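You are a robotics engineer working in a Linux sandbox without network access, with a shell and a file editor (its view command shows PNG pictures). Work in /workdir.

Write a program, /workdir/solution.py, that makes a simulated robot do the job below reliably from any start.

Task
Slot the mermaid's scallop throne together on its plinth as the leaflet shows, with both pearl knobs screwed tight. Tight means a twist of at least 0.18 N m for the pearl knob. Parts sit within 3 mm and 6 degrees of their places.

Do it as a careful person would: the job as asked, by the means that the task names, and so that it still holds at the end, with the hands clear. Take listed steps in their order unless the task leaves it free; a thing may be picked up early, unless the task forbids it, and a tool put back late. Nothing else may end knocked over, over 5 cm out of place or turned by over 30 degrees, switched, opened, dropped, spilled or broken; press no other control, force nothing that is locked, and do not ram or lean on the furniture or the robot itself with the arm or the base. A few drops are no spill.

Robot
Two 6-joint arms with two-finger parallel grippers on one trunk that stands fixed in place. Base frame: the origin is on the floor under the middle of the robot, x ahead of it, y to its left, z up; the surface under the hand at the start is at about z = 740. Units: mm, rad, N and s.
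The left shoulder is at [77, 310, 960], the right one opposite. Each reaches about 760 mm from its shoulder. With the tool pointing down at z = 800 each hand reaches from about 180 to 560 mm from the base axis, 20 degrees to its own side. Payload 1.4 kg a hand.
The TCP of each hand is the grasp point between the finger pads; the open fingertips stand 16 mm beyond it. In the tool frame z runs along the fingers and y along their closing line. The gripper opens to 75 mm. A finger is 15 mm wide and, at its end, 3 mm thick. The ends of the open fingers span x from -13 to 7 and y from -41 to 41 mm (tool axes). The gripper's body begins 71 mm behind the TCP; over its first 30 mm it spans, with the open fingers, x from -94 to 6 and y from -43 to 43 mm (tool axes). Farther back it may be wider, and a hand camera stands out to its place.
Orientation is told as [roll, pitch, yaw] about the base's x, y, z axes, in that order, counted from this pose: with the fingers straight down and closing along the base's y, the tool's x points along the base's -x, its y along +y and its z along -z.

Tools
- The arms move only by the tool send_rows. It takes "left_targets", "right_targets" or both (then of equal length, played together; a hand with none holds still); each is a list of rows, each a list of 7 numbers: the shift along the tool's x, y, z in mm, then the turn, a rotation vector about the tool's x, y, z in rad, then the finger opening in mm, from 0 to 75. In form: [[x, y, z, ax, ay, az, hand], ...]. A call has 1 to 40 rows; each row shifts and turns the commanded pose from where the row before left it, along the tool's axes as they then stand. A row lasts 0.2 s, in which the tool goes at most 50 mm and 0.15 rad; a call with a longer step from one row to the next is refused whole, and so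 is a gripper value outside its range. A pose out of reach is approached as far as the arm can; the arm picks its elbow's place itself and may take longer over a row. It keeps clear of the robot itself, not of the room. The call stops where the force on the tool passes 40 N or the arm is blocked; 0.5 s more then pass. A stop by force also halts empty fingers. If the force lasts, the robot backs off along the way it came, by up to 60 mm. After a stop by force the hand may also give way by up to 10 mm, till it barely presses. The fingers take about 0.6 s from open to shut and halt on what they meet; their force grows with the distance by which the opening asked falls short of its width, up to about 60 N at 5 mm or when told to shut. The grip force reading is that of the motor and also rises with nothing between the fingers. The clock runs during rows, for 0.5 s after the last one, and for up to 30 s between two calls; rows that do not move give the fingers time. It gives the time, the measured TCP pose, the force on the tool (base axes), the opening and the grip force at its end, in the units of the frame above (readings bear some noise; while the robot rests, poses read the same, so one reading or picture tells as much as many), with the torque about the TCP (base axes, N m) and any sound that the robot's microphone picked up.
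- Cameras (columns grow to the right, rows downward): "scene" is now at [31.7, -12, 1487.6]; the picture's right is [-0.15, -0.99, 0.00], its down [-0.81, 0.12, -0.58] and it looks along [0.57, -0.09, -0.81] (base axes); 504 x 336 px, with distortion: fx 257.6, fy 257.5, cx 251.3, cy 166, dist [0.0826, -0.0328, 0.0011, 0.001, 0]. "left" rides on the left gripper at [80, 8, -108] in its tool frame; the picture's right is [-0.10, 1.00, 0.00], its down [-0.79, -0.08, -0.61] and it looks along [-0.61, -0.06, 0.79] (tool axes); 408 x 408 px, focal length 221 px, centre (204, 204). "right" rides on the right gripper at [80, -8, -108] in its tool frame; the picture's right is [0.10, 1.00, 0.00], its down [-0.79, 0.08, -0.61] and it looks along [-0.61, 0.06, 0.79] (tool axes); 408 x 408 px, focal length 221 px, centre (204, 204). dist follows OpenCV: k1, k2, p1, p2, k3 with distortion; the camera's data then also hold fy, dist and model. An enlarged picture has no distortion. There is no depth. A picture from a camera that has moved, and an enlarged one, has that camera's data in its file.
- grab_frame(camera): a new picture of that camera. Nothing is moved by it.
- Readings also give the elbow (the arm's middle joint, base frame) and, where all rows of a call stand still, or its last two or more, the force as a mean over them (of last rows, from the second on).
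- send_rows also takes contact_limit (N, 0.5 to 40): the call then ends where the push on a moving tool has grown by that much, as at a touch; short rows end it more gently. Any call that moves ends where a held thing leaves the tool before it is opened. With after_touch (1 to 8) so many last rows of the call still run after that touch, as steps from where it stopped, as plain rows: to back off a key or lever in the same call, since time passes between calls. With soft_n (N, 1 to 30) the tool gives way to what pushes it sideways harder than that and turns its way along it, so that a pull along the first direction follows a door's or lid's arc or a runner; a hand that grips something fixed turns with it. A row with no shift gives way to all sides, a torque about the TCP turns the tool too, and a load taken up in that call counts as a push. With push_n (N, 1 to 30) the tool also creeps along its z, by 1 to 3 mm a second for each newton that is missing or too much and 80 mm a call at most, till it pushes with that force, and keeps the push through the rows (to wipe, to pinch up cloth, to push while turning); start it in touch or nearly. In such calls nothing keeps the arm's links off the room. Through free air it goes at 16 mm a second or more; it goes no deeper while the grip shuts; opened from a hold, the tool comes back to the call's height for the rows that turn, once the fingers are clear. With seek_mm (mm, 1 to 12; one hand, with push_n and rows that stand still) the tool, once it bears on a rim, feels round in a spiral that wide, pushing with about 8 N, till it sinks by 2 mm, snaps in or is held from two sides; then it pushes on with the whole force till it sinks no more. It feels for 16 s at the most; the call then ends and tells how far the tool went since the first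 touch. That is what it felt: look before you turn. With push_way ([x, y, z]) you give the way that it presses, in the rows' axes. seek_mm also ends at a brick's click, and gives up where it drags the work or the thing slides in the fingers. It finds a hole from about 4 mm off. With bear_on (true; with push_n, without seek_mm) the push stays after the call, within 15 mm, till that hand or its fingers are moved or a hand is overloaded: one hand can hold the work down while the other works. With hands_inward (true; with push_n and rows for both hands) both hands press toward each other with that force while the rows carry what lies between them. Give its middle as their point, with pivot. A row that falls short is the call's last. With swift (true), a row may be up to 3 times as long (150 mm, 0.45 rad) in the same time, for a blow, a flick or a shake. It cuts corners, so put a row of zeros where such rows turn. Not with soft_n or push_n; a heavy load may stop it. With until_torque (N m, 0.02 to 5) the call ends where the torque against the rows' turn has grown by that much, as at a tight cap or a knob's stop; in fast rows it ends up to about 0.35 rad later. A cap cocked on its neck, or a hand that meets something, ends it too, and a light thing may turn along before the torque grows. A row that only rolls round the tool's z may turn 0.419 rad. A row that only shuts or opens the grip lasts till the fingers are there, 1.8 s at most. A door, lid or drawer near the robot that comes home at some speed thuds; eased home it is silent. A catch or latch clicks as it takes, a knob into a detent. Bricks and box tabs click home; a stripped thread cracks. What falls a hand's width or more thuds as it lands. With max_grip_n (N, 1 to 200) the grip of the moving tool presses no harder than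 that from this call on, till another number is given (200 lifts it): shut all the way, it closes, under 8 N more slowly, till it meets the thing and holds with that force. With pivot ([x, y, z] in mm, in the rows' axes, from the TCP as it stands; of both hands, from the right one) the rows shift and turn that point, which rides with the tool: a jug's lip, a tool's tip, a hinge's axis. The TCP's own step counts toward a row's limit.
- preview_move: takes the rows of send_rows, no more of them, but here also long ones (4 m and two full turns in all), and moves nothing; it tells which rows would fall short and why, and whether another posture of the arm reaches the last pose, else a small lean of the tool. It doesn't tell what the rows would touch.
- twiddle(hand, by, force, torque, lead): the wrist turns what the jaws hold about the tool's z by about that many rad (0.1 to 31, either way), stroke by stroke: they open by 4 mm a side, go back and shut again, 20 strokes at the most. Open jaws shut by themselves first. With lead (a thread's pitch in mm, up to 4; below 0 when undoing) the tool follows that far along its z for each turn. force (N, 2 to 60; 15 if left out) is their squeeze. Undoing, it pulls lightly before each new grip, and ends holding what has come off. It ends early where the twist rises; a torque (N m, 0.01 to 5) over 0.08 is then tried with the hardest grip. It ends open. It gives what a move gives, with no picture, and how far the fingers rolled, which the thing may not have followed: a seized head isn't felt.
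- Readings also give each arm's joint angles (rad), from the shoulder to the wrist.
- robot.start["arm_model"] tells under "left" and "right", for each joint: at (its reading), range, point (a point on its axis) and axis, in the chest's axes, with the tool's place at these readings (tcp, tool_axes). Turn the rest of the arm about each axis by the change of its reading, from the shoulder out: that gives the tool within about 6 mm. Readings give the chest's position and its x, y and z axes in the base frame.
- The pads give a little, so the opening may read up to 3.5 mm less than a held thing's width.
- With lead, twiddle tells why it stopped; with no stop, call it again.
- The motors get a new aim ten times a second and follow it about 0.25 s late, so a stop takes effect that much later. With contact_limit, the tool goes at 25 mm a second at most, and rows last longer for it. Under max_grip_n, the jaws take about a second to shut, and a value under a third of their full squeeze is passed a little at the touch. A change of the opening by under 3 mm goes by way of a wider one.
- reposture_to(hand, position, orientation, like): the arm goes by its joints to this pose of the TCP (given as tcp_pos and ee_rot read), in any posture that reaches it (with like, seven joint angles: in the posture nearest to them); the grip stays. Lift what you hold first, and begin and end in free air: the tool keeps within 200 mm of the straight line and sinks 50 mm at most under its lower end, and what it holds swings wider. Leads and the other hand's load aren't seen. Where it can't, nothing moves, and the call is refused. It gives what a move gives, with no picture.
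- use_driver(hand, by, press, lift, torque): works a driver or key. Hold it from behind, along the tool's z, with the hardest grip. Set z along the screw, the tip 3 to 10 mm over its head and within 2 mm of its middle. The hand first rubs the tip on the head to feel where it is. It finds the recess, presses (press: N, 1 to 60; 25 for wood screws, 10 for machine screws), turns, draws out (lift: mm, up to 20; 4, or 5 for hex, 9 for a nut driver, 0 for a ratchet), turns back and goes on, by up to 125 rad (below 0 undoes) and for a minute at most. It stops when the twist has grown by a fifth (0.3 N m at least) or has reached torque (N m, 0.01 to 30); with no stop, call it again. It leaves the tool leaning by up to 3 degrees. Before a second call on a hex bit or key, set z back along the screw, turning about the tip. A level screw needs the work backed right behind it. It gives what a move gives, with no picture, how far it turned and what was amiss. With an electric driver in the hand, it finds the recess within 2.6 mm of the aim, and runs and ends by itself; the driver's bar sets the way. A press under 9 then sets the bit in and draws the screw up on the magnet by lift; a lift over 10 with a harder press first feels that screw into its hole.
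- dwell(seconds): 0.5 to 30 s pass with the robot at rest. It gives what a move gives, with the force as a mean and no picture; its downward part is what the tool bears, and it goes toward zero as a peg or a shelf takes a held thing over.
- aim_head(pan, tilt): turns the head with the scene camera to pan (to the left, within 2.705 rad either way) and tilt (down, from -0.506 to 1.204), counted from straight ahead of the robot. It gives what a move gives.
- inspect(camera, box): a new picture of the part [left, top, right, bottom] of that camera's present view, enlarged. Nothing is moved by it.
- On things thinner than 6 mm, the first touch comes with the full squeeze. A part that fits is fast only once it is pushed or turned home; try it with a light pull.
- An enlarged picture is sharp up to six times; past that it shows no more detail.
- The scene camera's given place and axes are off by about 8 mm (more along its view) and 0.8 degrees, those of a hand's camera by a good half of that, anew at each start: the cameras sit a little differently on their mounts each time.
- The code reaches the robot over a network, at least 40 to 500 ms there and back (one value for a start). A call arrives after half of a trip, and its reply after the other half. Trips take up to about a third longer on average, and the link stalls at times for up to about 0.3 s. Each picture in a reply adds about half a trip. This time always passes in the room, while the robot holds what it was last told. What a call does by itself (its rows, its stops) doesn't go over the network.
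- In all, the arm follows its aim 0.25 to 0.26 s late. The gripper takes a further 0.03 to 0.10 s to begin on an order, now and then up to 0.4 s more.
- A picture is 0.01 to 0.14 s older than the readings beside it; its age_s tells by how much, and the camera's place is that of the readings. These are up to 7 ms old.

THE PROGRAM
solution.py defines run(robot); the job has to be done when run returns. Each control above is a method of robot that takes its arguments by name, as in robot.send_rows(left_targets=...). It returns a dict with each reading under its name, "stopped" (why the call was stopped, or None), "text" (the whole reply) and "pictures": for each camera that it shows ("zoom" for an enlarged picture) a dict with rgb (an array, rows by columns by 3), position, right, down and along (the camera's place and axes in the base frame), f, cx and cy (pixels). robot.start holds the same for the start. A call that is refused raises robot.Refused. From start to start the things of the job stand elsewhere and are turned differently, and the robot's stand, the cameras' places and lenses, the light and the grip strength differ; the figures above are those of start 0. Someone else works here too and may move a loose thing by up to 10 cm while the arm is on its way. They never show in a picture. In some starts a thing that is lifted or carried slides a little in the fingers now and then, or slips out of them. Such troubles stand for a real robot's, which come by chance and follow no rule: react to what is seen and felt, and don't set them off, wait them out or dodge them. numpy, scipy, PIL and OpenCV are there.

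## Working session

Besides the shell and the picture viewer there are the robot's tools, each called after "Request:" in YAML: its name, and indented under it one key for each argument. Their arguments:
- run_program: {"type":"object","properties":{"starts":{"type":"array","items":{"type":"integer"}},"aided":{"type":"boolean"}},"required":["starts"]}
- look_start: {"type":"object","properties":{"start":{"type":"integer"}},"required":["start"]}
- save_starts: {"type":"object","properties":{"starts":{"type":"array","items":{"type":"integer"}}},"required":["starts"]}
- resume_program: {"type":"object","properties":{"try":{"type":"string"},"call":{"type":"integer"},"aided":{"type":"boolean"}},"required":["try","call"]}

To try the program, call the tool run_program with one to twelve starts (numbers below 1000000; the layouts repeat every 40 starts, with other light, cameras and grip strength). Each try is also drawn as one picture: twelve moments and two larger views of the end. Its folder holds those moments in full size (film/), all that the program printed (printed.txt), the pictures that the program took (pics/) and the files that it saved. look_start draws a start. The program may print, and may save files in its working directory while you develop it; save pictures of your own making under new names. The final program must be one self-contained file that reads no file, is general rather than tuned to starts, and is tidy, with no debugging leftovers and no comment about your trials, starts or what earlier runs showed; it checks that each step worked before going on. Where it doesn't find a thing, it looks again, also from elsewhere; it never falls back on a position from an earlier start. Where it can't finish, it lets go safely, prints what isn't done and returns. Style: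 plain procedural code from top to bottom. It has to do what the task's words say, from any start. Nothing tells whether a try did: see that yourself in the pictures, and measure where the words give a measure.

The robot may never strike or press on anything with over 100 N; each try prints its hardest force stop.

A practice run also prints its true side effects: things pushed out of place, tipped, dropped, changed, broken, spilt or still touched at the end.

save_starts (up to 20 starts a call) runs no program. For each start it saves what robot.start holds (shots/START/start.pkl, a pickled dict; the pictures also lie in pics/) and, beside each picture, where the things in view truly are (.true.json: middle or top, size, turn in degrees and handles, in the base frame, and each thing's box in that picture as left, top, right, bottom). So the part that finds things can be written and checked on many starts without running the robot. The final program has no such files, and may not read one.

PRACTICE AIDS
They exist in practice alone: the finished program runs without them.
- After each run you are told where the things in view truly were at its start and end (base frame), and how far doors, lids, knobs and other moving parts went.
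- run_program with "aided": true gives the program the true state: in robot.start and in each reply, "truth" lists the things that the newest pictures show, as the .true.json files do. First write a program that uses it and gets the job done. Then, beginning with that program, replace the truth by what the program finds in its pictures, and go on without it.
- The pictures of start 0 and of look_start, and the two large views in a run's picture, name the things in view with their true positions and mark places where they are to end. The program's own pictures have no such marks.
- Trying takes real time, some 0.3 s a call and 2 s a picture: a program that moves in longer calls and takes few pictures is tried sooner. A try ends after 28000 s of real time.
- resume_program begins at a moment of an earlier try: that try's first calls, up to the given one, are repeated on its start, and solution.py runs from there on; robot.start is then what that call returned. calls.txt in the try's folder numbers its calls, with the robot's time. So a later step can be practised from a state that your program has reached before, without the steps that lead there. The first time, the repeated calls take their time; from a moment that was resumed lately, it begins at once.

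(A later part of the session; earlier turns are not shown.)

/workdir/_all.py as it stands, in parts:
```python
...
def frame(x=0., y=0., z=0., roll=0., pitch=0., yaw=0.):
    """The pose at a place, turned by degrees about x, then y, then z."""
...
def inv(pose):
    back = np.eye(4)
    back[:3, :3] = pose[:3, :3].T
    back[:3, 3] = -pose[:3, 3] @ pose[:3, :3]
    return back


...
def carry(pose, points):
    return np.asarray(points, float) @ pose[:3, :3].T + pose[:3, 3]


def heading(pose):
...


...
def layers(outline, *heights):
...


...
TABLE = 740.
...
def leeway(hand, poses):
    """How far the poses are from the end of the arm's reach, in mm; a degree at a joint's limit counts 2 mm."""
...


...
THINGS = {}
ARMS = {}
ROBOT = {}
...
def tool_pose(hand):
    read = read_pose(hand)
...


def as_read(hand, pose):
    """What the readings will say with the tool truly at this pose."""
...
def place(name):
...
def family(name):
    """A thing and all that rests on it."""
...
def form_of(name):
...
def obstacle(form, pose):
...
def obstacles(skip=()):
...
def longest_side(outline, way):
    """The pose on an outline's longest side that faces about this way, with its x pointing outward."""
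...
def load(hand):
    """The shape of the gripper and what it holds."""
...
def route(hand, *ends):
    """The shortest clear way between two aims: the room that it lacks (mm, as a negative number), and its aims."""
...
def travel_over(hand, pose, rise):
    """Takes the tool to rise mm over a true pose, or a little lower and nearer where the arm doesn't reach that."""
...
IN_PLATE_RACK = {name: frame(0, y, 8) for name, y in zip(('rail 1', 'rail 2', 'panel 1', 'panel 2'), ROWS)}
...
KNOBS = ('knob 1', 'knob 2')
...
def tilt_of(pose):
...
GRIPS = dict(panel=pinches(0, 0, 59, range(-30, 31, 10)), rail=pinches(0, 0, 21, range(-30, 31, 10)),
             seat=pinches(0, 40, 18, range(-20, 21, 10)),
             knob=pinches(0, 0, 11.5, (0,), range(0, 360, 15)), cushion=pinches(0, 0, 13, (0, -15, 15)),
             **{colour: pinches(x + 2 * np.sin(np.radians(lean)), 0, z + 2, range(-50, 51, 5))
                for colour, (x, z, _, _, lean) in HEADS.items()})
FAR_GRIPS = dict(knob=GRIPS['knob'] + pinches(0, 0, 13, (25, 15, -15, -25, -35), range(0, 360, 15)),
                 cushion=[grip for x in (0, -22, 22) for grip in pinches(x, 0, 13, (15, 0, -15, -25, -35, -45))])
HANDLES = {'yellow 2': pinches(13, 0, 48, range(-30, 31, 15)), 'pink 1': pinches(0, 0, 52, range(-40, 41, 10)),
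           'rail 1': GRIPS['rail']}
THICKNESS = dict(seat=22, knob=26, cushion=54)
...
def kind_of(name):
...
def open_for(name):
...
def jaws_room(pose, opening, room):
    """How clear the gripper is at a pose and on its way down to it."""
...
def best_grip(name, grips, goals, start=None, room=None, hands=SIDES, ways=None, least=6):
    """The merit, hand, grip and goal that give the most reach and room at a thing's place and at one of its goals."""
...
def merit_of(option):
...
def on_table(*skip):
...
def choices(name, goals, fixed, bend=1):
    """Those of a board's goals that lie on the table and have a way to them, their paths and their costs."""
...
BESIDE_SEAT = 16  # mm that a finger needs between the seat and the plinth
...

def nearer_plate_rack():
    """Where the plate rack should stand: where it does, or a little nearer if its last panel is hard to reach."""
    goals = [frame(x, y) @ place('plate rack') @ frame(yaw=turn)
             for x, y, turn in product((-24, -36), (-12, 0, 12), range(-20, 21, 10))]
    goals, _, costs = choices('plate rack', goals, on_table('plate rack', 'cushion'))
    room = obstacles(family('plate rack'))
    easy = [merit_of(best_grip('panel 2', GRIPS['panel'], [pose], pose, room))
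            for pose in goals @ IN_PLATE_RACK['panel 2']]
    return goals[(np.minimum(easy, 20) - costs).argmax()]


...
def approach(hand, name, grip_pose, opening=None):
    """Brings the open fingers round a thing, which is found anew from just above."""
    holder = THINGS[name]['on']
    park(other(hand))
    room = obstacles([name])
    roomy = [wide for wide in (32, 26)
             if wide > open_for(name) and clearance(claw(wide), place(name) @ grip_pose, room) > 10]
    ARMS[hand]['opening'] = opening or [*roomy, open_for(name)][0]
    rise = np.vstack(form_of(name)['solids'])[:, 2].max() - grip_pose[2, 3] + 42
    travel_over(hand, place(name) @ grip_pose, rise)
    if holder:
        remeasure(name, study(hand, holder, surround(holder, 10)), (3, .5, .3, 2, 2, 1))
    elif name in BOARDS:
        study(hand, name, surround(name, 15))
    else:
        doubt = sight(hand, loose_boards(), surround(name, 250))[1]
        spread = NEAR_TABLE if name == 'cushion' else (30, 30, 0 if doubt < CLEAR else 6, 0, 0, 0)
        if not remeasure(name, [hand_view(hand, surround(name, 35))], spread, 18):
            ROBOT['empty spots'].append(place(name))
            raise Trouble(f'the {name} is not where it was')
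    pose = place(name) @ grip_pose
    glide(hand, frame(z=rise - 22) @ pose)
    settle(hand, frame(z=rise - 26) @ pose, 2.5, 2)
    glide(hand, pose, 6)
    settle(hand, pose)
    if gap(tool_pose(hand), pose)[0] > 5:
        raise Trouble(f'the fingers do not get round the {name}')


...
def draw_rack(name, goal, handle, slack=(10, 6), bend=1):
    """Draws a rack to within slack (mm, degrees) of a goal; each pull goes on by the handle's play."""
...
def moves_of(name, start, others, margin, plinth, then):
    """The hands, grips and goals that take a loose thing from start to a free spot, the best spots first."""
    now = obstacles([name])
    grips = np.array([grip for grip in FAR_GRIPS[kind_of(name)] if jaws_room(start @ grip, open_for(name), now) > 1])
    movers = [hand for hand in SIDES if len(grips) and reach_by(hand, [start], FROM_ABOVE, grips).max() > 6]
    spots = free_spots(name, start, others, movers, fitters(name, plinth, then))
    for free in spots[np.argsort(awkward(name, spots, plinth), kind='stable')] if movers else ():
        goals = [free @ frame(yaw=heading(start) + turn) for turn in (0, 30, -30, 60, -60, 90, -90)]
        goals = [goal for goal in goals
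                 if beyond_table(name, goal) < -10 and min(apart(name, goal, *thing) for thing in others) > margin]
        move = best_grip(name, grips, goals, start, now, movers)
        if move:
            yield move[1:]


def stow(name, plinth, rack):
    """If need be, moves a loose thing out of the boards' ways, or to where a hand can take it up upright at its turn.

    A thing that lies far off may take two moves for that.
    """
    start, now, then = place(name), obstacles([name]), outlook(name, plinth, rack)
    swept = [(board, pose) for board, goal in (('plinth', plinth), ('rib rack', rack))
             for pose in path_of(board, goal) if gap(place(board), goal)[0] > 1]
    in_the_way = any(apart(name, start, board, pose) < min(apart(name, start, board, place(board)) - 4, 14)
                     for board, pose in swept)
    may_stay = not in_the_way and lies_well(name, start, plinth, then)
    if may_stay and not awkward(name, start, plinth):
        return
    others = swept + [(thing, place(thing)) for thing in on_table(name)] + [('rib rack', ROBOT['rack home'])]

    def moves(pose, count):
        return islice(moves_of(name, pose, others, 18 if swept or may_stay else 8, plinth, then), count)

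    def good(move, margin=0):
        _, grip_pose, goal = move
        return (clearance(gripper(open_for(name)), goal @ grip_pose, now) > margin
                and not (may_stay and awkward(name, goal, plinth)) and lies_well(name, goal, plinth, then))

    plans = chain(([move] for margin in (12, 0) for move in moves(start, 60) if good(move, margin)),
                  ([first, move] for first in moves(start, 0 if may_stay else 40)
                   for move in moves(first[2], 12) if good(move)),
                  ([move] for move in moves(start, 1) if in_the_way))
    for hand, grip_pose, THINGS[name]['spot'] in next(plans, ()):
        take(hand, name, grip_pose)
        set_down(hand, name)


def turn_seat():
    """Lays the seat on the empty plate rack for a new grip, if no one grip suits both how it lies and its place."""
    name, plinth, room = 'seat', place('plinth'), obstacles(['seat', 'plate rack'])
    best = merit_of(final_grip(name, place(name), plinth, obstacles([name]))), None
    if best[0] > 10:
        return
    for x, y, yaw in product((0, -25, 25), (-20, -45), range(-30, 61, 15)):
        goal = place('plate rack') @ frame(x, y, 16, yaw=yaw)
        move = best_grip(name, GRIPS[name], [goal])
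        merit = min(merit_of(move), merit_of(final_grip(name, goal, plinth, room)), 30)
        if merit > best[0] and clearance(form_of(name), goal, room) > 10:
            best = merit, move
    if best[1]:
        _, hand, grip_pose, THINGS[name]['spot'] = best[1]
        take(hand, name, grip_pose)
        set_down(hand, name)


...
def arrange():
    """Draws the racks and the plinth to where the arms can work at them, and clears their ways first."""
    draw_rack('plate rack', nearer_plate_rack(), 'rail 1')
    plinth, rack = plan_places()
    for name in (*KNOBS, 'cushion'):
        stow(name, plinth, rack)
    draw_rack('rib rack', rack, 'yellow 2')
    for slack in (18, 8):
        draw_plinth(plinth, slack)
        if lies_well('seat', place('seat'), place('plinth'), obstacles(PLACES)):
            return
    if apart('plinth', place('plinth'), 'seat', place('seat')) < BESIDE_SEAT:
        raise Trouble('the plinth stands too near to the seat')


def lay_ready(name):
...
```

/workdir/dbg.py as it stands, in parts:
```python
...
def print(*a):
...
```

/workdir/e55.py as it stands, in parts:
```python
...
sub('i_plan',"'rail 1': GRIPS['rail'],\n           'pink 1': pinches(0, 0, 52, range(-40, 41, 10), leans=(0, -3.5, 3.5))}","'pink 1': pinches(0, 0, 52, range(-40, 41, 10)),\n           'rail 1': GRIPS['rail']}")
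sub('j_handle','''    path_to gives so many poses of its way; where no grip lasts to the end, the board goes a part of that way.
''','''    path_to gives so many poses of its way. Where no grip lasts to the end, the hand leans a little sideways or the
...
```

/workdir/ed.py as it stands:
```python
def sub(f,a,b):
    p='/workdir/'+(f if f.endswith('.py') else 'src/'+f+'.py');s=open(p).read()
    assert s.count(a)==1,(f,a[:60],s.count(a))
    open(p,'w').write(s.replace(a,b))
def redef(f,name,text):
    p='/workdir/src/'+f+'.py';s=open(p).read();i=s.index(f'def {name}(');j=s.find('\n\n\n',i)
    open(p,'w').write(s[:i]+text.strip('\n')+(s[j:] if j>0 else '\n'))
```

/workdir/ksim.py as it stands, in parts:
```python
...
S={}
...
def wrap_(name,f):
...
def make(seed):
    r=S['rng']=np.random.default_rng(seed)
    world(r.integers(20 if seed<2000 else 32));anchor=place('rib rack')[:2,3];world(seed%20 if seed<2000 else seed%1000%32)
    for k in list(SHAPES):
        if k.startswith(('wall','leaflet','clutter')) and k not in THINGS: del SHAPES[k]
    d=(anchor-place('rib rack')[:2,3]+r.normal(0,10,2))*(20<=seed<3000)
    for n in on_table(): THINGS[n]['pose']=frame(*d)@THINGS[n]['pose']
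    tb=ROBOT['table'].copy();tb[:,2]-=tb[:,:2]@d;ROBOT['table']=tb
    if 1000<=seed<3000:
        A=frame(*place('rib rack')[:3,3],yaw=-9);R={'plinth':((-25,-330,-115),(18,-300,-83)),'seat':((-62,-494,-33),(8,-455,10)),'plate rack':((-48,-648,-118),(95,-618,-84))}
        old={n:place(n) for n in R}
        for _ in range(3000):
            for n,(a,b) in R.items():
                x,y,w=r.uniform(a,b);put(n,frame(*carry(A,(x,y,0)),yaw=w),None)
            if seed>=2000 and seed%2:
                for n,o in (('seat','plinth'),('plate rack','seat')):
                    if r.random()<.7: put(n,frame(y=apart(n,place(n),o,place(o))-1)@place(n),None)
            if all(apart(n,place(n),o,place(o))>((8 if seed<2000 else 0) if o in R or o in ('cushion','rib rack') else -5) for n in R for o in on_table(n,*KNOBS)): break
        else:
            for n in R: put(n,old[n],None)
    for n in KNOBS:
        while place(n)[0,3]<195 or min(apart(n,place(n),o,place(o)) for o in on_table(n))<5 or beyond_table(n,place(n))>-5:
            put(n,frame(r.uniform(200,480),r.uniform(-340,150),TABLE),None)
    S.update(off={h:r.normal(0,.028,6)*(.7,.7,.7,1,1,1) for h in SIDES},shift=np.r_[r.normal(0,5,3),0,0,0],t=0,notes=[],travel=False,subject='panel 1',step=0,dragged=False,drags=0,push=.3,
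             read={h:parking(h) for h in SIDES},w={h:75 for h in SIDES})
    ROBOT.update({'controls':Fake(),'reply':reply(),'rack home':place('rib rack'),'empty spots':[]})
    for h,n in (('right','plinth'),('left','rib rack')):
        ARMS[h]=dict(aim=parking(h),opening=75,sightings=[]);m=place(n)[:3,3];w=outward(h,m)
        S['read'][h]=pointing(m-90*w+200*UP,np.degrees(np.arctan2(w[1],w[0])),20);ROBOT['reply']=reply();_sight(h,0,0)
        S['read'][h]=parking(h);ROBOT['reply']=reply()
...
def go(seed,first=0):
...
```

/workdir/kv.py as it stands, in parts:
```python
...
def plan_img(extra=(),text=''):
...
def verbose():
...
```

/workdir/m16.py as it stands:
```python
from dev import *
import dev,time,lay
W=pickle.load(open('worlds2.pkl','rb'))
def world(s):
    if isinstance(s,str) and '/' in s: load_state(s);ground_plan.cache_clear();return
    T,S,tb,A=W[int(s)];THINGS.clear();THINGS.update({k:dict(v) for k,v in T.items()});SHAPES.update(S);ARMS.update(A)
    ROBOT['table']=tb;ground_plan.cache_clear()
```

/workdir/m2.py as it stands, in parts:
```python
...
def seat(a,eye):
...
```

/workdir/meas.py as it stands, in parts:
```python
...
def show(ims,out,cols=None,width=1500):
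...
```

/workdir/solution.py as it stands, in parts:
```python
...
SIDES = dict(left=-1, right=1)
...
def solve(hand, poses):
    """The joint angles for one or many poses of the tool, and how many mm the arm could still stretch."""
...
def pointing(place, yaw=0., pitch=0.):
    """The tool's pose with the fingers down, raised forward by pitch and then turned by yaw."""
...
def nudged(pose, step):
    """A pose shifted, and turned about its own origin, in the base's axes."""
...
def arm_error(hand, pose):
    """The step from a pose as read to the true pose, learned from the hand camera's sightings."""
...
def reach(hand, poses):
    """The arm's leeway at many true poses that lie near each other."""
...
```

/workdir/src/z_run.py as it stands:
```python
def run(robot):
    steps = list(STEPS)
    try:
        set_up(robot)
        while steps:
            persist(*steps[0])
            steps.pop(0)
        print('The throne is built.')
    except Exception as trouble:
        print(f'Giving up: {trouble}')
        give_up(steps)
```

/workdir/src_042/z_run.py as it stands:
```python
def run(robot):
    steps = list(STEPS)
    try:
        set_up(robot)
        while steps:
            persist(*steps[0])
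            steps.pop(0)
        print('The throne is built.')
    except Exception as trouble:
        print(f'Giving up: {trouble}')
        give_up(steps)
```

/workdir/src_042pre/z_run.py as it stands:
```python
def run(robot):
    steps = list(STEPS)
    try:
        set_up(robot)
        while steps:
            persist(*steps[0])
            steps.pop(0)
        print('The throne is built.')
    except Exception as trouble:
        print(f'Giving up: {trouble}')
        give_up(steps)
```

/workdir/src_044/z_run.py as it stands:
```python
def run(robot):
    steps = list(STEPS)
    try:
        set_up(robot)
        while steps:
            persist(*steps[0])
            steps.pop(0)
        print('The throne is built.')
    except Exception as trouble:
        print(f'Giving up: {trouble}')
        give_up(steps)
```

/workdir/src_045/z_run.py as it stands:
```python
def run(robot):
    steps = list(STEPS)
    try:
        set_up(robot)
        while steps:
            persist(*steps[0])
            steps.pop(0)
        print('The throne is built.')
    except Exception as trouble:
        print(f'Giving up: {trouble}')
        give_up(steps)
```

View /workdir/v/b.png

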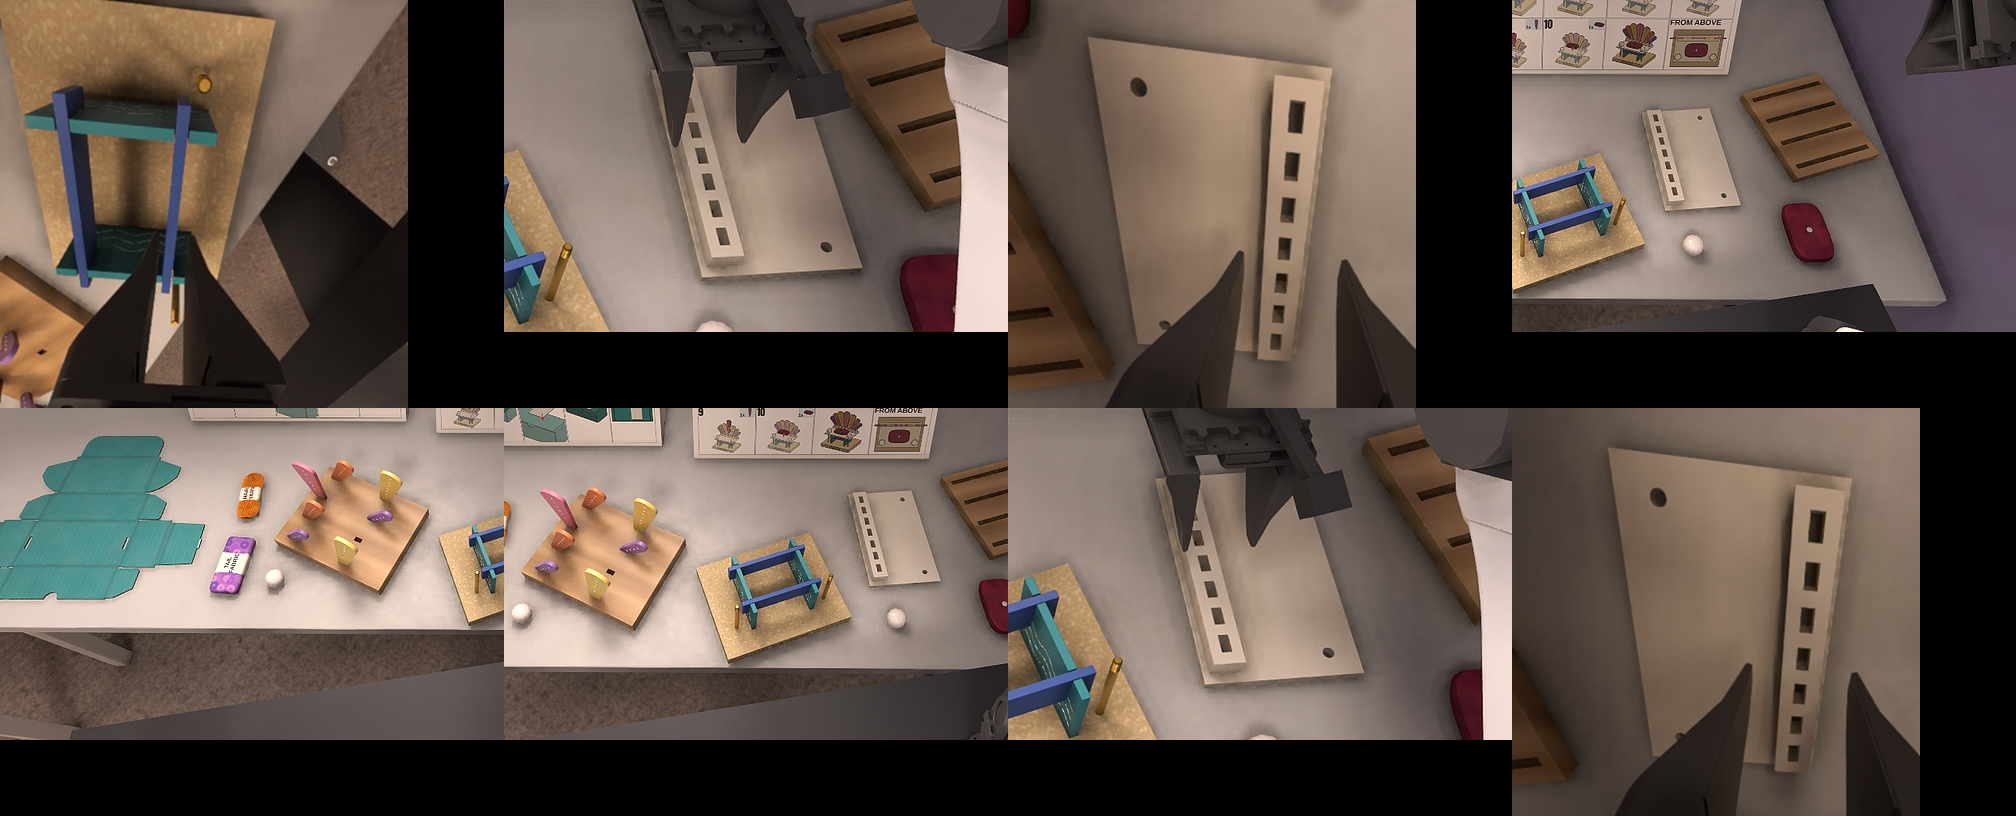

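```bash
cd /workdir; cat > e2.py <<'E'
from ed import *
sub('i_plan',"(25, 15, -15, -25, -35), range(0, 360, 15)),","(25, 15, -15, -25, -35, -45), range(0, 360, 15)),")
sub('i_plan',"""           'rail 1': GRIPS['rail']}""","""           'rail 1': GRIPS['rail'], 'rail 2': GRIPS['rail']}""")
redef('i_plan','nearer_plate_rack','''
def plate_rack_move():
    """Where the plate rack should stand, and the rail to draw it there by.

    It stays, unless its last panel is hard to reach or its first rail is too near to the robot to be gripped.
    """
    room = obstacles(family('plate rack'))

    def merit(name, rack):
        pose = rack @ IN_PLATE_RACK[name]
        return min(20, merit_of(best_grip(name, GRIPS[kind_of(name)], [pose], pose, room)))

    too_near = merit('rail 1', place('plate rack')) < 0
    name, handle, way = ('rail 1', 'rail 2', 1) if too_near else ('panel 2', 'rail 1', -1)
    goals = [frame(way * x, y) @ place('plate rack') @ frame(yaw=turn)
             for x, y, turn in product((24, 36), (-12, 0, 12), range(-20, 21, 10))]
    goals, _, costs = choices('plate rack', goals, on_table('plate rack', 'cushion'))
    return goals[([merit(name, goal) for goal in goals] - costs).argmax()], handle
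''')
sub('n_job',"draw_rack('plate rack', nearer_plate_rack(), 'rail 1')","draw_rack('plate rack', *plate_rack_move())")
sub('j_handle',"""                     for board, pose in swept)
    may_stay =""","""                     for board, pose in swept) or bars_seat(name)
    may_stay =""")
sub('j_handle',"""
    def moves(pose, count):
        return islice(moves_of(name, pose, others, 18 if swept or may_stay else 8, plinth, then), count)
""","""    others.append(('seat', place('seat') @ frame(y=BESIDE_SEAT / 2)))

    def moves(pose, count, margin=18 if swept or may_stay else 8):
        return islice(moves_of(name, pose, others, margin, plinth, then), count)
""")
sub('j_handle',"""([move] for move in moves(start, 1) if in_the_way))""","""([move] for margin in (18, 10, 4) if in_the_way for move in moves(start, 1, margin)))""")
sub('j_handle',"""def stow(name, plinth, rack):
    \"\"\"If need be, moves a loose thing out of the boards' ways, or to where a hand can take it up upright at its turn.
""",'''def bars_seat(name):
    """Tells whether a loose thing lies where a finger has to go to take up the seat."""
    pose, room = place('seat') @ min(GRIPS['seat'], key=tilt_of), [obstacle(form_of(name), place(name))]
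    return THINGS['seat']['on'] is None and jaws_room(pose, open_for('seat'), room) < 2


def stow(name, plinth, rack):
    """If need be, moves a loose thing out of the boards' ways, or to where a hand can take it up upright at its turn.
''')
sub('n_job',"""        turn_seat()
""","""        for thing in filter(bars_seat, (*KNOBS, 'cushion')):
            lay_ready(thing)
        turn_seat()
""")
E
python3 e2.py; (LAST=8 timeout 200 python3 ksim.py 2158 2124 2135 2145 2163 > k1.txt 2>&1 &  LAST=8 timeout 200 python3 ksim.py 2169:6 2131 2173 2169 3028 > k2.txt 2>&1; wait); cat k1.txt k2.txt | cut -c1-150
```

```text
== 2158 RACK [97. 27.] plinth [ 349. -180.] -77 drags 2 sim 355 real 19
     [6] merit seat 36 right 0
== 2124 FAILED at 7 fit ('knob 1',) plinth [361. -19.] -68 drags 2 sim 334 real 25
     [6] merit seat 35 right 10
     [7] Trouble: (pushed knob 1 to [702.  62.]) 
     [7] Trouble: no hand can fit the knob 1 
== 2135 OK plinth [292. -12.] -51 drags 5 sim 472 real 34
     [0] near right hand -6.5 ['panel 1']
     [0] Trouble: (pushed knob 2 to [243.  72.]) 
     [6] merit seat 36 right 0
== 2145 RACK [68. 16.] plinth [386.  11.] -64 drags 2 sim 381 real 16
     [6] merit seat 35 right 10
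== 2163 RACK [73. 23.] plinth [ 356. -122.] -89 drags 4 sim 386 real 20
     [1] Trouble: (pushed cushion to [569. -59.]) 
     [6] merit seat 28 right 10
== 2169 RACK [88.  0.] plinth [387.  -2.] -62 drags 2 sim 369 real 2
     [6] merit seat 36 right 0
== 2131 RACK [113.  13.] plinth [401.  20.] -65 drags 4 sim 408 real 18
     [6] merit seat 35 right 10
== 2173 OK plinth [355.   1.] -64 drags 6 sim 431 real 23
     [0] near right hand -9.0 ['panel 1']
     [0] near left hand -8.0 ['yellow 2']
     [0] Trouble: (pushed knob 2 to [246. 111.]) 
     [6] merit seat 35 right 10
== 2169 RACK [88.  0.] plinth [387.  -2.] -62 drags 2 sim 351 real 15
     [1] Trouble: (pushed cushion to [569. 104.]) 
     [6] merit seat 36 right 0
== 3028 RACK [92.  0.] plinth [365.  -6.] -68 drags 2 sim 342 real 22
     [0] Trouble: (pushed knob 1 to [630.  94.]) 
     [0] near left hand -4.8 ['yellow 1']
     [6] merit seat 33 right 10
```

```bash
cd /workdir; cat > e3.py <<'E'
from ed import *
sub('j_handle',"""    now = obstacles([name])
    grips = np.array([grip for grip in FAR_GRIPS[kind_of(name)] if jaws_room(start @ grip, open_for(name), now) > 1])
""","""    now = obstacles([name])
    can_wait = name in KNOBS and THINGS['seat']['on'] != 'plinth'  # the flattest grips are a last resort
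    grips = np.array([grip for grip in FAR_GRIPS[kind_of(name)]
                      if not (can_wait and tilt_of(grip) > 40) and jaws_room(start @ grip, open_for(name), now) > 1])
""")
sub('j_handle',"""    travel_over(hand, place(name) @ grip_pose, rise)
""","""    if name == 'rail 2' and THINGS['panel 1']['on'] == holder == 'plate rack':
        rise += 35
    travel_over(hand, place(name) @ grip_pose, rise)
""")
sub('ksim.py',"seed%1000%32","seed%1000%(32 if seed<2200 else 40)")
E
python3 e3.py; python3 mkw.py runs/045_start3* runs/046_start3* | cut -c1-60
(LAST=8 timeout 520 python3 ksim.py 2135 2131 $(seq 3038 -2 3000) > k1.txt 2>&1 &  LAST=8 timeout 520 python3 ksim.py 2173 2163 $(seq 3039 -2 3000) > k2.txt 2>&1; wait); cat k1.txt k2.txt | grep -c "^=="; cat k1.txt k2.txt | grep -v "merit seat\|pushed" | grep -B1 "^  " | grep -v "^--" | cut -c1-150
```

```text
32 {'plinth': ([483.0, -172.0], -103), 'seat': ([473.0, -348
33 {'plinth': ([415.0, -108.0], -93), 'seat': ([366.0, -263.
runs/045_start34 AttributeError("'C' object has no attribute
35 {'plinth': ([454.0, -87.0], -128), 'seat': ([358.0, -261.
36 {'plinth': ([468.0, -121.0], -108), 'seat': ([370.0, -286
37 {'plinth': ([469.0, -80.0], -95), 'seat': ([425.0, -232.0
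38 {'plinth': ([409.0, -207.0], -93), 'seat': ([391.0, -366.
39 {'plinth': ([468.0, -88.0], -92), 'seat': ([435.0, -258.0
26
== 3036 RACK [78.  2.] plinth [350.   3.] -69 drags 2 sim 409 real 25
     [7] near right limb -2.6 ['wall']
     [7] near right limb -1.9 ['wall']
Traceback (most recent call last):
  File "/workdir/ksim.py", line 135, in <module>
    for a in sys.argv[1:]: go(*map(int,a.split(':')))
                           ~~^^^^^^^^^^^^^^^^^^^^^^^^
  File "/workdir/ksim.py", line 121, in go
    else: make(seed)
          ~~~~^^^^^^
  File "/workdir/ksim.py", line 87, in make
    world(r.integers(20 if seed<2000 else 32));anchor=place('rib rack')[:2,3];world(seed%20 if seed<2000 else seed%1000%(32 if seed<2200 else 40))
                                                                              ~~~~~^^^^^^^^^^^^^^^^^^^^^^^^^^^^^^^^^^^^^^^^^^^^^^^^^^^^^^^^^^^^^^^
  File "/workdir/m16.py", line 6, in world
    T,S,tb,A=W[int(s)];THINGS.clear();THINGS.update({k:dict(v) for k,v in T.items()});SHAPES.update(S);ARMS.update(A)
             ~^^^^^^^^
== 2173 OK plinth [355.   1.] -64 drags 6 sim 434 real 25
     [0] near left hand -8.0 ['yellow 2']
== 3037 RACK [98. 27.] plinth [359.  10.] -62 drags 3 sim 414 real 23
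     [0] near left hand -0.7 ['yellow 2']
== 3031 RACK [104.  29.] plinth [368. -80.] -82 drags 2 sim 373 real 24
     [1] near right limb -8.1 ['wall']
== 3001 FAILED at 0 arrange () plinth [ 482. -117.] -104 drags 1 sim 108 real 9
     [0] Trouble: the left arm has no clear way 
```

```bash
cd /workdir; (LAST=2 timeout 150 python3 ksim.py $(seq 3032 -2 3000) > k1.txt 2>&1 &) ; cat > t53.py <<'E'
from kv import *
verbose()
def cw(old,h,p):
    try: return old(h,p)
    except Trouble:
        form=load(h);print('NOWAY',h,tool_pose(h)[:3,3].round(),p[:3,3].round(),round(float(tilt_of(p))),'lee',round(float(leeway(h,as_read(h,p)))),S['subject'],family(h),round(route(h,ARMS[h]['aim'],as_read(h,p))[0]),[f.name for f in traceback.extract_stack()[-12:] if f.name[0] not in '<_']);raise
wrap_('clear_way',cw)
go(3001);show([plan_img()],width=1000)
E
LAST=1 python3 t53.py 2>&1 | cut -c1-250 | head -30
```

```text
PLAN [374.   0.] -59.99999999999999 [426.67 239.72] -98.70272870662599
SET right knob 1 [ 280. -200.] -30
SET right knob 2 [ 260. -300.] -30
SET right cushion [ 280. -380.] -71
NOWAY left [351. 216. 904.] [ 260.  390. 1130.] 35 lee 0 yellow 2 ['left'] 0 ['draw_rack', 'd', 'drag', 'park', 'travel', 'cw']
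NOWAY left [349. 217. 949.] [ 260.  390. 1130.] 35 lee 0 yellow 2 ['left'] 0 ['go', 'persist', 'back_off', 'park', 'travel', 'cw']
NOWAY left [348. 217. 994.] [ 260.  390. 1130.] 35 lee 0 yellow 2 ['left'] 0 ['go', 'persist', 'back_off', 'park', 'travel', 'cw']
NOWAY left [ 348.  217. 1000.] [ 260.  390. 1130.] 35 lee 0 yellow 2 ['left'] 0 ['go', 'persist', 'back_off', 'park', 'travel', 'cw']
NOWAY left [ 348.  217. 1005.] [ 260.  390. 1130.] 35 lee 0 yellow 2 ['left'] 0 ['go', 'persist', 'back_off', 'park', 'travel', 'cw']
NOWAY left [ 348.  217. 1005.] [ 260.  390. 1130.] 35 lee 0 yellow 2 ['left'] 0 ['go', 'persist', 'back_off', 'park', 'travel', 'cw']
NOWAY left [ 348.  217. 1005.] [ 260.  390. 1130.] 35 lee 0 yellow 2 ['left'] 0 ['go', 'persist', 'back_off', 'park', 'travel', 'cw']
NOWAY left [ 348.  217. 1005.] [ 260.  390. 1130.] 35 lee 0 yellow 2 ['left'] 0 ['go', 'persist', 'back_off', 'park', 'travel', 'cw']
== 3001 FAILED at 0 arrange () plinth [ 482. -117.] -104 drags 1 sim 108 real 11
     [0] Trouble: the left arm has no clear way 
```

```bash
cd /workdir; cat > e4.py <<'E'
from ed import *
redef('g_motion','parking','''
def parking(hand):
    """A pose out of the way and out of the head camera's sight; where the joints can't get there, it goes as read."""
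    pose = pointing((260, -390 * SIDES[hand], 1130), 0, 35)
    return pose if reach(hand, [pose])[0] > 8 else nudged(pose, arm_error(hand, pose))
''')
E
python3 e4.py; python3 - <<'E'
from m16 import *
world(1);print([ (leeway(h,parking(h)),solve(h,parking(h))) for h in SIDES])
E
timeout 150 python3 ksim.py 3001 3030 2131 2>&1 | cut -c1-150; grep -c "^==" k1.txt; cat k1.txt | grep -v "merit seat\|pushed" | grep -B1 "^  " | grep -v "^--" | cut -c1-150; python3 build.py src/z_run.py; awk 'length>120' solution.py; diff final_045.py solution.py
```

```text
[(np.float64(12.37974375335928), (array([-0.57, -0.37,  1.55,  1.43,  1.26, -0.48]), np.float64(106.1776267239261))), (np.float64(12.37974375335928), (array([-0.57, -0.37,  1.55,  1.43,  1.26, -0.48]), np.float64(106.1776267239261)))]
== 3001 OK plinth [378.  -4.] -61 drags 4 sim 1021 real 28
     [6] merit seat 35 right 10
     [7] Trouble: (pushed knob 1 to [ 342. -230.]) 
     [9] Trouble: (pushed knob 2 to [ 290. -276.]) 
== 3030 OK plinth [ 319. -103.] -85 drags 5 sim 1012 real 52
     [0] Trouble: (pushed cushion to [336. -79.]) 
     [0] Trouble: (pushed cushion to [337. -30.]) 
     [5] near right limb -2.7 ['wall']
     [5] near right limb 0.2 ['wall']
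     [6] merit seat 22 right 20
== 2131 OK plinth [401.  20.] -65 drags 8 sim 1106 real 32
     [6] merit seat 35 right 10
6
== 3028 RACK [92.  0.] plinth [365.  -6.] -68 drags 2 sim 111 real 20
     [0] near left hand 0.5 ['yellow 1']
== 3026 RACK [75.  4.] plinth [369.  -5.] -56 drags 2 sim 124 real 13
     [0] near right hand -28.9 ['wall']
     [0] near right hand -15.9 ['wall']
     [0] near right hand -14.4 ['wall']
     [0] near right hand -15.8 ['wall']
973,974c973,975
<     """A pose out of the way and out of the head camera's sight."""
<     return pointing((260, -390 * SIDES[hand], 1130), 0, 35)
---
>     """A pose out of the way and out of the head camera's sight; where the joints can't get there, it goes as read."""
>     pose = pointing((260, -390 * SIDES[hand], 1130), 0, 35)
>     return pose if reach(hand, [pose])[0] > 8 else nudged(pose, arm_error(hand, pose))
1168c1169
< FAR_GRIPS = dict(knob=GRIPS['knob'] + pinches(0, 0, 13, (25, 15, -15, -25, -35), range(0, 360, 15)),
---
> FAR_GRIPS = dict(knob=GRIPS['knob'] + pinches(0, 0, 13, (25, 15, -15, -25, -35, -45), range(0, 360, 15)),
1171c1172
<            'rail 1': GRIPS['rail']}
---
>            'rail 1': GRIPS['rail'], 'rail 2': GRIPS['rail']}
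1454,1458c1455,1459
< def nearer_plate_rack():
<     """Where the plate rack should stand: where it does, or a little nearer if its last panel is hard to reach."""
<     goals = [frame(x, y) @ place('plate rack') @ frame(yaw=turn)
<              for x, y, turn in product((-24, -36), (-12, 0, 12), range(-20, 21, 10))]
<     goals, _, costs = choices('plate rack', goals, on_table('plate rack', 'cushion'))
---
> def plate_rack_move():
>     """Where the plate rack should stand, and the rail to draw it there by.
> 
>     It stays, unless its last panel is hard to reach or its first rail is too near to the robot to be gripped.
>     """
1460,1462c1461,1471
<     easy = [merit_of(best_grip('panel 2', GRIPS['panel'], [pose], pose, room))
<             for pose in goals @ IN_PLATE_RACK['panel 2']]
<     return goals[(np.minimum(easy, 20) - costs).argmax()]
---
> 
>     def merit(name, rack):
>         pose = rack @ IN_PLATE_RACK[name]
>         return min(20, merit_of(best_grip(name, GRIPS[kind_of(name)], [pose], pose, room)))
> 
>     too_near = merit('rail 1', place('plate rack')) < 0
>     name, handle, way = ('rail 1', 'rail 2', 1) if too_near else ('panel 2', 'rail 1', -1)
>     goals = [frame(way * x, y) @ place('plate rack') @ frame(yaw=turn)
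>              for x, y, turn in product((24, 36), (-12, 0, 12), range(-20, 21, 10))]
>     goals, _, costs = choices('plate rack', goals, on_table('plate rack', 'cushion'))
>     return goals[([merit(name, goal) for goal in goals] - costs).argmax()], handle
1478a1488,1489
>     if name == 'rail 2' and THINGS['panel 1']['on'] == holder == 'plate rack':
>         rise += 35
1684c1695,1697
<     grips = np.array([grip for grip in FAR_GRIPS[kind_of(name)] if jaws_room(start @ grip, open_for(name), now) > 1])
---
>     can_wait = name in KNOBS and THINGS['seat']['on'] != 'plinth'  # the flattest grips are a last resort
>     grips = np.array([grip for grip in FAR_GRIPS[kind_of(name)]
>                       if not (can_wait and tilt_of(grip) > 40) and jaws_room(start @ grip, open_for(name), now) > 1])
1695a1709,1714
> def bars_seat(name):
>     """Tells whether a loose thing lies where a finger has to go to take up the seat."""
>     pose, room = place('seat') @ min(GRIPS['seat'], key=tilt_of), [obstacle(form_of(name), place(name))]
>     return THINGS['seat']['on'] is None and jaws_room(pose, open_for('seat'), room) < 2
> 
> 
1705c1724
<                      for board, pose in swept)
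---
>                      for board, pose in swept) or bars_seat(name)
1709a1729
>     others.append(('seat', place('seat') @ frame(y=BESIDE_SEAT / 2)))
1711,1712c1731,1732
<     def moves(pose, count):
<         return islice(moves_of(name, pose, others, 18 if swept or may_stay else 8, plinth, then), count)
---
>     def moves(pose, count, margin=18 if swept or may_stay else 8):
>         return islice(moves_of(name, pose, others, margin, plinth, then), count)
1722c1742
<                   ([move] for move in moves(start, 1) if in_the_way))
---
>                   ([move] for margin in (18, 10, 4) if in_the_way for move in moves(start, 1, margin)))
2215a2236,2237
>         for thing in filter(bars_seat, (*KNOBS, 'cushion')):
>             lay_ready(thing)
2240c2262
<     draw_rack('plate rack', nearer_plate_rack(), 'rail 1')
---
>     draw_rack('plate rack', *plate_rack_move())
```

```bash
cd /workdir; pkill -f ksim.py; sed -i 's/return pose if reach(hand, \[pose\])\[0\] > 8 else/return pose if reach(hand, [pose])[0] > 3 else/' src/g_motion.py; grep -n "return pose if reach" src/g_motion.py; python3 - <<'E' | head -50
from m16 import *
for s in sorted(W):
    world(s);w=place('wall');A=frame(*place('rib rack')[:3,3],yaw=-9)
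    room=obstacles(family('plate rack'));p=place('rail 1')
    print(s,'wall',round(heading(w)),'dist from rack',round(-carry(inv(w),A[:3,3])[0]),'rail merit',round(merit_of(best_grip('rail 1',GRIPS['rail'],[p],p,room))))
E
```

```text
154:    return pose if reach(hand, [pose])[0] > 3 else nudged(pose, arm_error(hand, pose))
0 wall -99 dist from rack 749 rail merit 36
1 wall -99 dist from rack 750 rail merit 37
2 wall -99 dist from rack 749 rail merit 37
3 wall -99 dist from rack 745 rail merit 37
4 wall -99 dist from rack 749 rail merit 37
5 wall -98 dist from rack 749 rail merit 37
6 wall -100 dist from rack 749 rail merit 37
7 wall -99 dist from rack 750 rail merit 37
8 wall -100 dist from rack 750 rail merit 37
9 wall -99 dist from rack 749 rail merit 37
10 wall -99 dist from rack 751 rail merit 36
11 wall -98 dist from rack 750 rail merit 37
12 wall -99 dist from rack 750 rail merit 37
13 wall -98 dist from rack 750 rail merit 36
14 wall -100 dist from rack 750 rail merit 37
15 wall -99 dist from rack 746 rail merit 37
16 wall -99 dist from rack 750 rail merit 36
17 wall -99 dist from rack 751 rail merit 37
18 wall -98 dist from rack 749 rail merit 37
19 wall -100 dist from rack 750 rail merit 37
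20 wall -99 dist from rack 749 rail merit 37
21 wall -98 dist from rack 750 rail merit 37
22 wall -100 dist from rack 751 rail merit 37
23 wall -99 dist from rack 748 rail merit 36
24 wall -97 dist from rack 751 rail merit 37
25 wall -98 dist from rack 751 rail merit 37
26 wall -115 dist from rack 721 rail merit 37
27 wall -99 dist from rack 750 rail merit 36
28 wall -99 dist from rack 750 rail merit 37
29 wall -99 dist from rack 749 rail merit 37
30 wall -99 dist from rack 749 rail merit 36
31 wall -99 dist from rack 749 rail merit 36
32 wall -99 dist from rack 748 rail merit 37
33 wall -99 dist from rack 750 rail merit 37
35 wall -99 dist from rack 750 rail merit 36
36 wall -99 dist from rack 750 rail merit 36
37 wall -99 dist from rack 737 rail merit 37
38 wall -99 dist from rack 749 rail merit 36
39 wall -99 dist from rack 750 rail merit 36
```

```bash
cd /workdir; python3 - <<'E' | tr '\n' ';'
from m16 import *
from scipy.spatial import HalfspaceIntersection
for s in sorted(W):
    world(s);A=place('rib rack')
    table=HalfspaceIntersection(ROBOT['table'],A[:2,3].copy()).intersections
    w=longest_side(table,(-1,0))@frame(yaw=90);w=w@frame(carry(inv(w),layers(table,TABLE))[:,0].max())
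    print(s,round(heading(w)),round(-carry(inv(w),A[:3,3])[0]))
E
```

```text
0 -99 749;1 -99 750;2 -100 750;3 -100 745;4 -99 749;5 -98 749;6 -100 749;7 -99 750;8 -99 751;9 -99 750;10 -99 750;11 -99 750;12 -99 751;13 -99 750;14 -100 750;15 -99 746;16 -99 750;17 -90 797;18 -98 749;19 -100 751;20 -99 749;21 -99 750;22 -99 751;23 -100 747;24 -98 751;25 -90 796;26 -99 750;27 -99 751;28 -99 751;29 -99 749;30 -99 749;31 -99 750;32 -99 748;33 -99 750;35 -100 750;36 -99 750;37 -100 737;38 -99 749;39 -99 750;
```

```bash
cd /workdir; python3 build.py src/z_run.py; awk 'length>120' solution.py; python3 -c "import solution"; cp solution.py final_047.py; cp -r src src_047; LAST=8 timeout 60 python3 ksim.py 3025 | cut -c1-120; grep -n "open(\|pickle\|start [0-9]" solution.py
```

```text
== 3025 OK plinth [301.  10.] -60 drags 2 sim 432 real 32
     [0] Trouble: (pushed knob 2 to [254.  81.]) 
     [1] Trouble: (pushed cushion to [ 556. -461.]) 
     [6] merit seat 32 right 20
```

Request:
run_program:
  starts: [70,105,68,81]

```text
start 70: the program ran to its end; ended at 1576 s after 900 calls; force stops 0; side effects: none; picture: runs/047_start70/film.png
truly, at the start (base frame, mm): throne plinth middle [439.0, -224.0, 789.0], turned -98.0 degrees; teal side panel middle [384.0, -525.0, 783.0], turned -90.0 degrees; blue cross rail middle [300.0, -526.0, 763.0], turned -90.0 degrees; teal side panel middle [426.0, -525.0, 783.0], turned -90.0 degrees; blue cross rail middle [342.0, -525.0, 763.0], turned -90.0 degrees; throne seat middle [400.0, -371.0, 751.0], turned -9.0 degrees; pink shell rib middle [509.0, 184.0, 808.0], turned -99.0 degrees; yellow shell rib middle [532.0, 61.0, 803.0], turned -99.0 degrees; yellow shell rib middle [408.0, 80.0,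 803.0], turned -99.0 degrees; orange shell rib middle [464.0, 169.0, 792.0], turned -99.0 degrees; orange shell rib middle [547.0, 156.0, 792.0], turned -99.0 degrees; purple shell rib middle [491.0, 67.0, 780.0], turned -99.0 degrees; purple shell rib middle [423.0, 179.0, 780.0], turned -99.0 degrees; red velvet cushion middle [301.0, -72.0, 749.0], turned 25.0 degrees; pearl knob middle [252.0, -292.0, 752.0], turned -5.0 degrees; pearl knob middle [328.0, 243.0, 752.0], turned -149.0 degrees
truly, at the end (base frame, mm): throne plinth middle [312.0, -119.0, 789.0], turned -92.0 degrees; teal side panel middle [314.0, -74.0, 785.0], turned -2.0 degrees; teal side panel middle [310.0, -164.0, 785.0], turned -2.0 degrees; throne seat middle [313.0, -120.0, 831.0], turned -92.0 degrees; pink shell rib middle [353.0, -122.0, 889.0], turned 88.0 degrees; yellow shell rib middle [352.0, -161.0, 884.0], turned -92.0 degrees; yellow shell rib middle [354.0, -82.0, 884.0], turned 88.0 degrees; orange shell rib middle [356.0, -58.0, 873.0], turned 88.0 degrees; orange shell rib middle [351.0, -185.0, 873.0], turned -92.0 degrees; purple shell rib middle [355.0, -40.0, 860.0], turned 88.0 degrees; purple shell rib middle [350.0, -203.0, 860.0], turned -92.0 degrees; red velvet cushion middle [305.0, -118.0, 836.0], turned -92.0 degrees; pearl knob middle [275.0, -186.0, 839.0], turned 114.0 degrees; pearl knob middle [280.0, -50.0, 839.0], turned 89.0 degrees; tail fabric middle [399.0, 323.0, 748.0], turned -13.0 degrees; panel rack middle [363.0, -525.0, 748.0], turned -90.0 degrees
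Trouble: the seat has slipped out of the fingers
Trouble: the cushion is not where it was
The throne is built.

start 105: the program ran to its end; ended at 1630 s after 1019 calls; force stops 0; side effects: none; picture: runs/047_start105/film.png
truly, at the start (base frame, mm): throne plinth middle [353.0, -43.0, 789.0], turned -105.0 degrees; teal side panel middle [374.0, -397.0, 783.0], turned -102.0 degrees; blue cross rail middle [292.0, -379.0, 763.0], turned -102.0 degrees; teal side panel middle [415.0, -406.0, 783.0], turned -102.0 degrees; blue cross rail middle [333.0, -388.0, 763.0], turned -102.0 degrees; throne seat middle [283.0, -221.0, 751.0], turned -29.0 degrees; pink shell rib middle [439.0, 325.0, 808.0], turned -99.0 degrees; yellow shell rib middle [462.0, 202.0, 803.0], turned -99.0 degrees; yellow shell rib middle [337.0, 222.0, 803.0], turned -99.0 degrees; orange shell rib middle [394.0, 311.0, 792.0], turned -99.0 degrees; orange shell rib middle [477.0, 298.0, 792.0], turned -99.0 degrees; purple shell rib middle [420.0, 209.0, 780.0], turned -99.0 degrees; purple shell rib middle [353.0, 320.0, 780.0], turned -99.0 degrees; red velvet cushion middle [451.0, 88.0, 749.0], turned -7.0 degrees; pearl knob middle [294.0, 107.0, 752.0], turned 13.0 degrees; pearl knob middle [221.0, 55.0, 752.0], turned -57.0 degrees
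truly, at the end (base frame, mm): throne plinth middle [293.0, -15.0, 789.0], turned -97.0 degrees; teal side panel middle [299.0, 30.0, 785.0], turned -7.0 degrees; teal side panel middle [287.0, -60.0, 785.0], turned 173.0 degrees; throne seat middle [293.0, -15.0, 831.0], turned -97.0 degrees; pink shell rib middle [332.0, -20.0, 889.0], turned 83.0 degrees; yellow shell rib middle [328.0, -59.0, 884.0], turned -97.0 degrees; yellow shell rib middle [337.0, 20.0, 884.0], turned 83.0 degrees; orange shell rib middle [340.0, 44.0, 873.0], turned 83.0 degrees; orange shell rib middle [325.0, -83.0, 873.0], turned -97.0 degrees; purple shell rib middle [342.0, 62.0, 860.0], turned 83.0 degrees; purple shell rib middle [322.0, -101.0, 860.0], turned -97.0 degrees; red velvet cushion middle [284.0, -14.0, 836.0], turned -97.0 degrees; pearl knob middle [266.0, 57.0, 839.0], turned -43.0 degrees; pearl knob middle [249.0, -78.0, 839.0], turned -102.0 degrees; tail fabric middle [328.0, 464.0, 748.0], turned -13.0 degrees; panel rack middle [353.0, -392.0, 748.0], turned -102.0 degrees
Trouble: the purple 2 does not go in
Trouble: the purple 2 does not go in
The throne is built.

start 68: the program ran to its end; ended at 1652 s after 869 calls; force stops 0; side effects: none; picture: runs/047_start68/film.png
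truly, at the start (base frame, mm): throne plinth middle [451.0, -104.0, 789.0], turned -94.0 degrees; teal side panel middle [398.0, -405.0, 783.0], turned -108.0 degrees; blue cross rail middle [318.0, -378.0, 763.0], turned -108.0 degrees; teal side panel middle [438.0, -418.0, 783.0], turned -108.0 degrees; blue cross rail middle [358.0, -392.0, 763.0], turned -108.0 degrees; throne seat middle [435.0, -265.0, 751.0], turned -9.0 degrees; pink shell rib middle [545.0, 290.0, 808.0], turned -99.0 degrees; yellow shell rib middle [568.0, 167.0, 803.0], turned -99.0 degrees; yellow shell rib middle [443.0, 187.0, 803.0], turned -99.0 degrees; orange shell rib middle [500.0, 275.0, 792.0], turned -99.0 degrees; orange shell rib middle [583.0, 262.0, 792.0], turned -99.0 degrees; purple shell rib middle [526.0, 173.0, 780.0], turned -99.0 degrees; purple shell rib middle [459.0, 285.0, 780.0], turned -99.0 degrees; red velvet cushion middle [556.0, 55.0, 749.0], turned -6.0 degrees; pearl knob middle [647.0, 114.0, 752.0], turned 166.0 degrees; pearl knob middle [277.0, -225.0, 752.0], turned -71.0 degrees
truly, at the end (base frame, mm): throne plinth middle [375.0, 17.0, 789.0], turned -64.0 degrees; teal side panel middle [356.0, 57.0, 785.0], turned 26.0 degrees; teal side panel middle [396.0, -24.0, 785.0], turned -154.0 degrees; throne seat middle [375.0, 18.0, 831.0], turned -64.0 degrees; pink shell rib middle [411.0, 35.0, 889.0], turned 116.0 degrees; yellow shell rib middle [429.0, 0.0, 884.0], turned -64.0 degrees; yellow shell rib middle [392.0, 70.0, 884.0], turned 116.0 degrees; orange shell rib middle [382.0, 92.0, 873.0], turned 116.0 degrees; orange shell rib middle [440.0, -22.0, 873.0], turned -64.0 degrees; purple shell rib middle [375.0, 108.0,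 860.0], turned 116.0 degrees; purple shell rib middle [447.0, -38.0, 860.0], turned -64.0 degrees; red velvet cushion middle [367.0, 13.0, 836.0], turned 116.0 degrees; pearl knob middle [314.0, 63.0, 839.0], turned 73.0 degrees; pearl knob middle [374.0, -59.0, 839.0], turned 65.0 degrees; panel rack middle [379.0, -399.0, 748.0], turned -108.0 degrees; tail fabric middle [434.0, 429.0, 748.0], turned -13.0 degrees
The throne is built.

start 81: the program ran to its end; ended at 378 s after 175 calls; force stops 0; side effects: none; picture: runs/047_start81/film.png
truly, at the start (base frame, mm): throne plinth middle [476.0, -107.0, 789.0], turned -104.0 degrees; teal side panel middle [445.0, -404.0, 783.0], turned -89.0 degrees; blue cross rail middle [361.0, -406.0, 763.0], turned -89.0 degrees; teal side panel middle [487.0, -403.0, 783.0], turned -89.0 degrees; blue cross rail middle [403.0, -405.0, 763.0], turned -89.0 degrees; throne seat middle [435.0, -265.0, 751.0], turned -9.0 degrees; pink shell rib middle [545.0, 290.0, 808.0], turned -99.0 degrees; yellow shell rib middle [568.0, 167.0, 803.0], turned -99.0 degrees; yellow shell rib middle [443.0, 187.0, 803.0], turned -99.0 degrees; orange shell rib middle [500.0, 275.0, 792.0], turned -99.0 degrees; orange shell rib middle [583.0, 262.0, 792.0], turned -99.0 degrees; purple shell rib middle [526.0, 173.0, 780.0], turned -99.0 degrees; purple shell rib middle [459.0, 285.0, 780.0], turned -99.0 degrees; red velvet cushion middle [556.0, 55.0, 749.0], turned -13.0 degrees; pearl knob middle [328.0, -7.0, 752.0], turned 26.0 degrees; pearl knob middle [400.0, 29.0, 752.0], turned -121.0 degrees
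truly, at the end (base frame, mm): throne plinth middle [369.0, 4.0, 789.0], turned -61.0 degrees; teal side panel middle [445.0, -404.0, 783.0], turned -89.0 degrees; blue cross rail middle [361.0, -406.0, 763.0], turned -89.0 degrees; teal side panel middle [487.0, -403.0, 783.0], turned -89.0 degrees; blue cross rail middle [403.0, -405.0, 763.0], turned -89.0 degrees; throne seat middle [435.0, -265.0, 751.0], turned -9.0 degrees; pink shell rib middle [458.0, 319.0, 808.0], turned -102.0 degrees; yellow shell rib middle [479.0, 194.0, 803.0], turned -102.0 degrees; yellow shell rib middle [353.0, 220.0, 803.0], turned -102.0 degrees; orange shell rib middle [416.0, 306.0, 792.0], turned -102.0 degrees; orange shell rib middle [498.0, 289.0, 792.0], turned -102.0 degrees; purple shell rib middle [438.0, 203.0, 780.0], turned -102.0 degrees; purple shell rib middle [376.0, 317.0, 780.0], turned -102.0 degrees; red velvet cushion middle [262.0, -410.0, 749.0], turned -101.0 degrees; pearl knob middle [263.0, -328.0, 752.0], turned -34.0 degrees; pearl knob middle [283.0, -208.0, 752.0], turned -152.0 degrees
Trouble: the right arm was stopped on its way
Trouble: the right arm was stopped on its way
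Trouble: the right arm was stopped on its way
Trouble: the right arm was stopped on its way
Trouble: the right arm was stopped on its way
Trouble: the right arm was stopped on its way
Trouble: the right arm was stopped on its way
Trouble: the right arm was stopped on its way
Giving up: the attempts are used up
Not done: lay ready cushion, fit panel 1, fit panel 2, fit rail 1, fit rail 2, fit seat, fit knob 1, run down knob 1, fit knob 2, run down knob 2, tighten knob 2, tighten knob 1, tighten knob 2, check seat, lay ready cushion, fit purple 1, fit purple 2, fit orange 1, fit orange 2, fit yellow 1, fit yellow 2, fit pink 1, fit cushion, centre cushion, check throne
```

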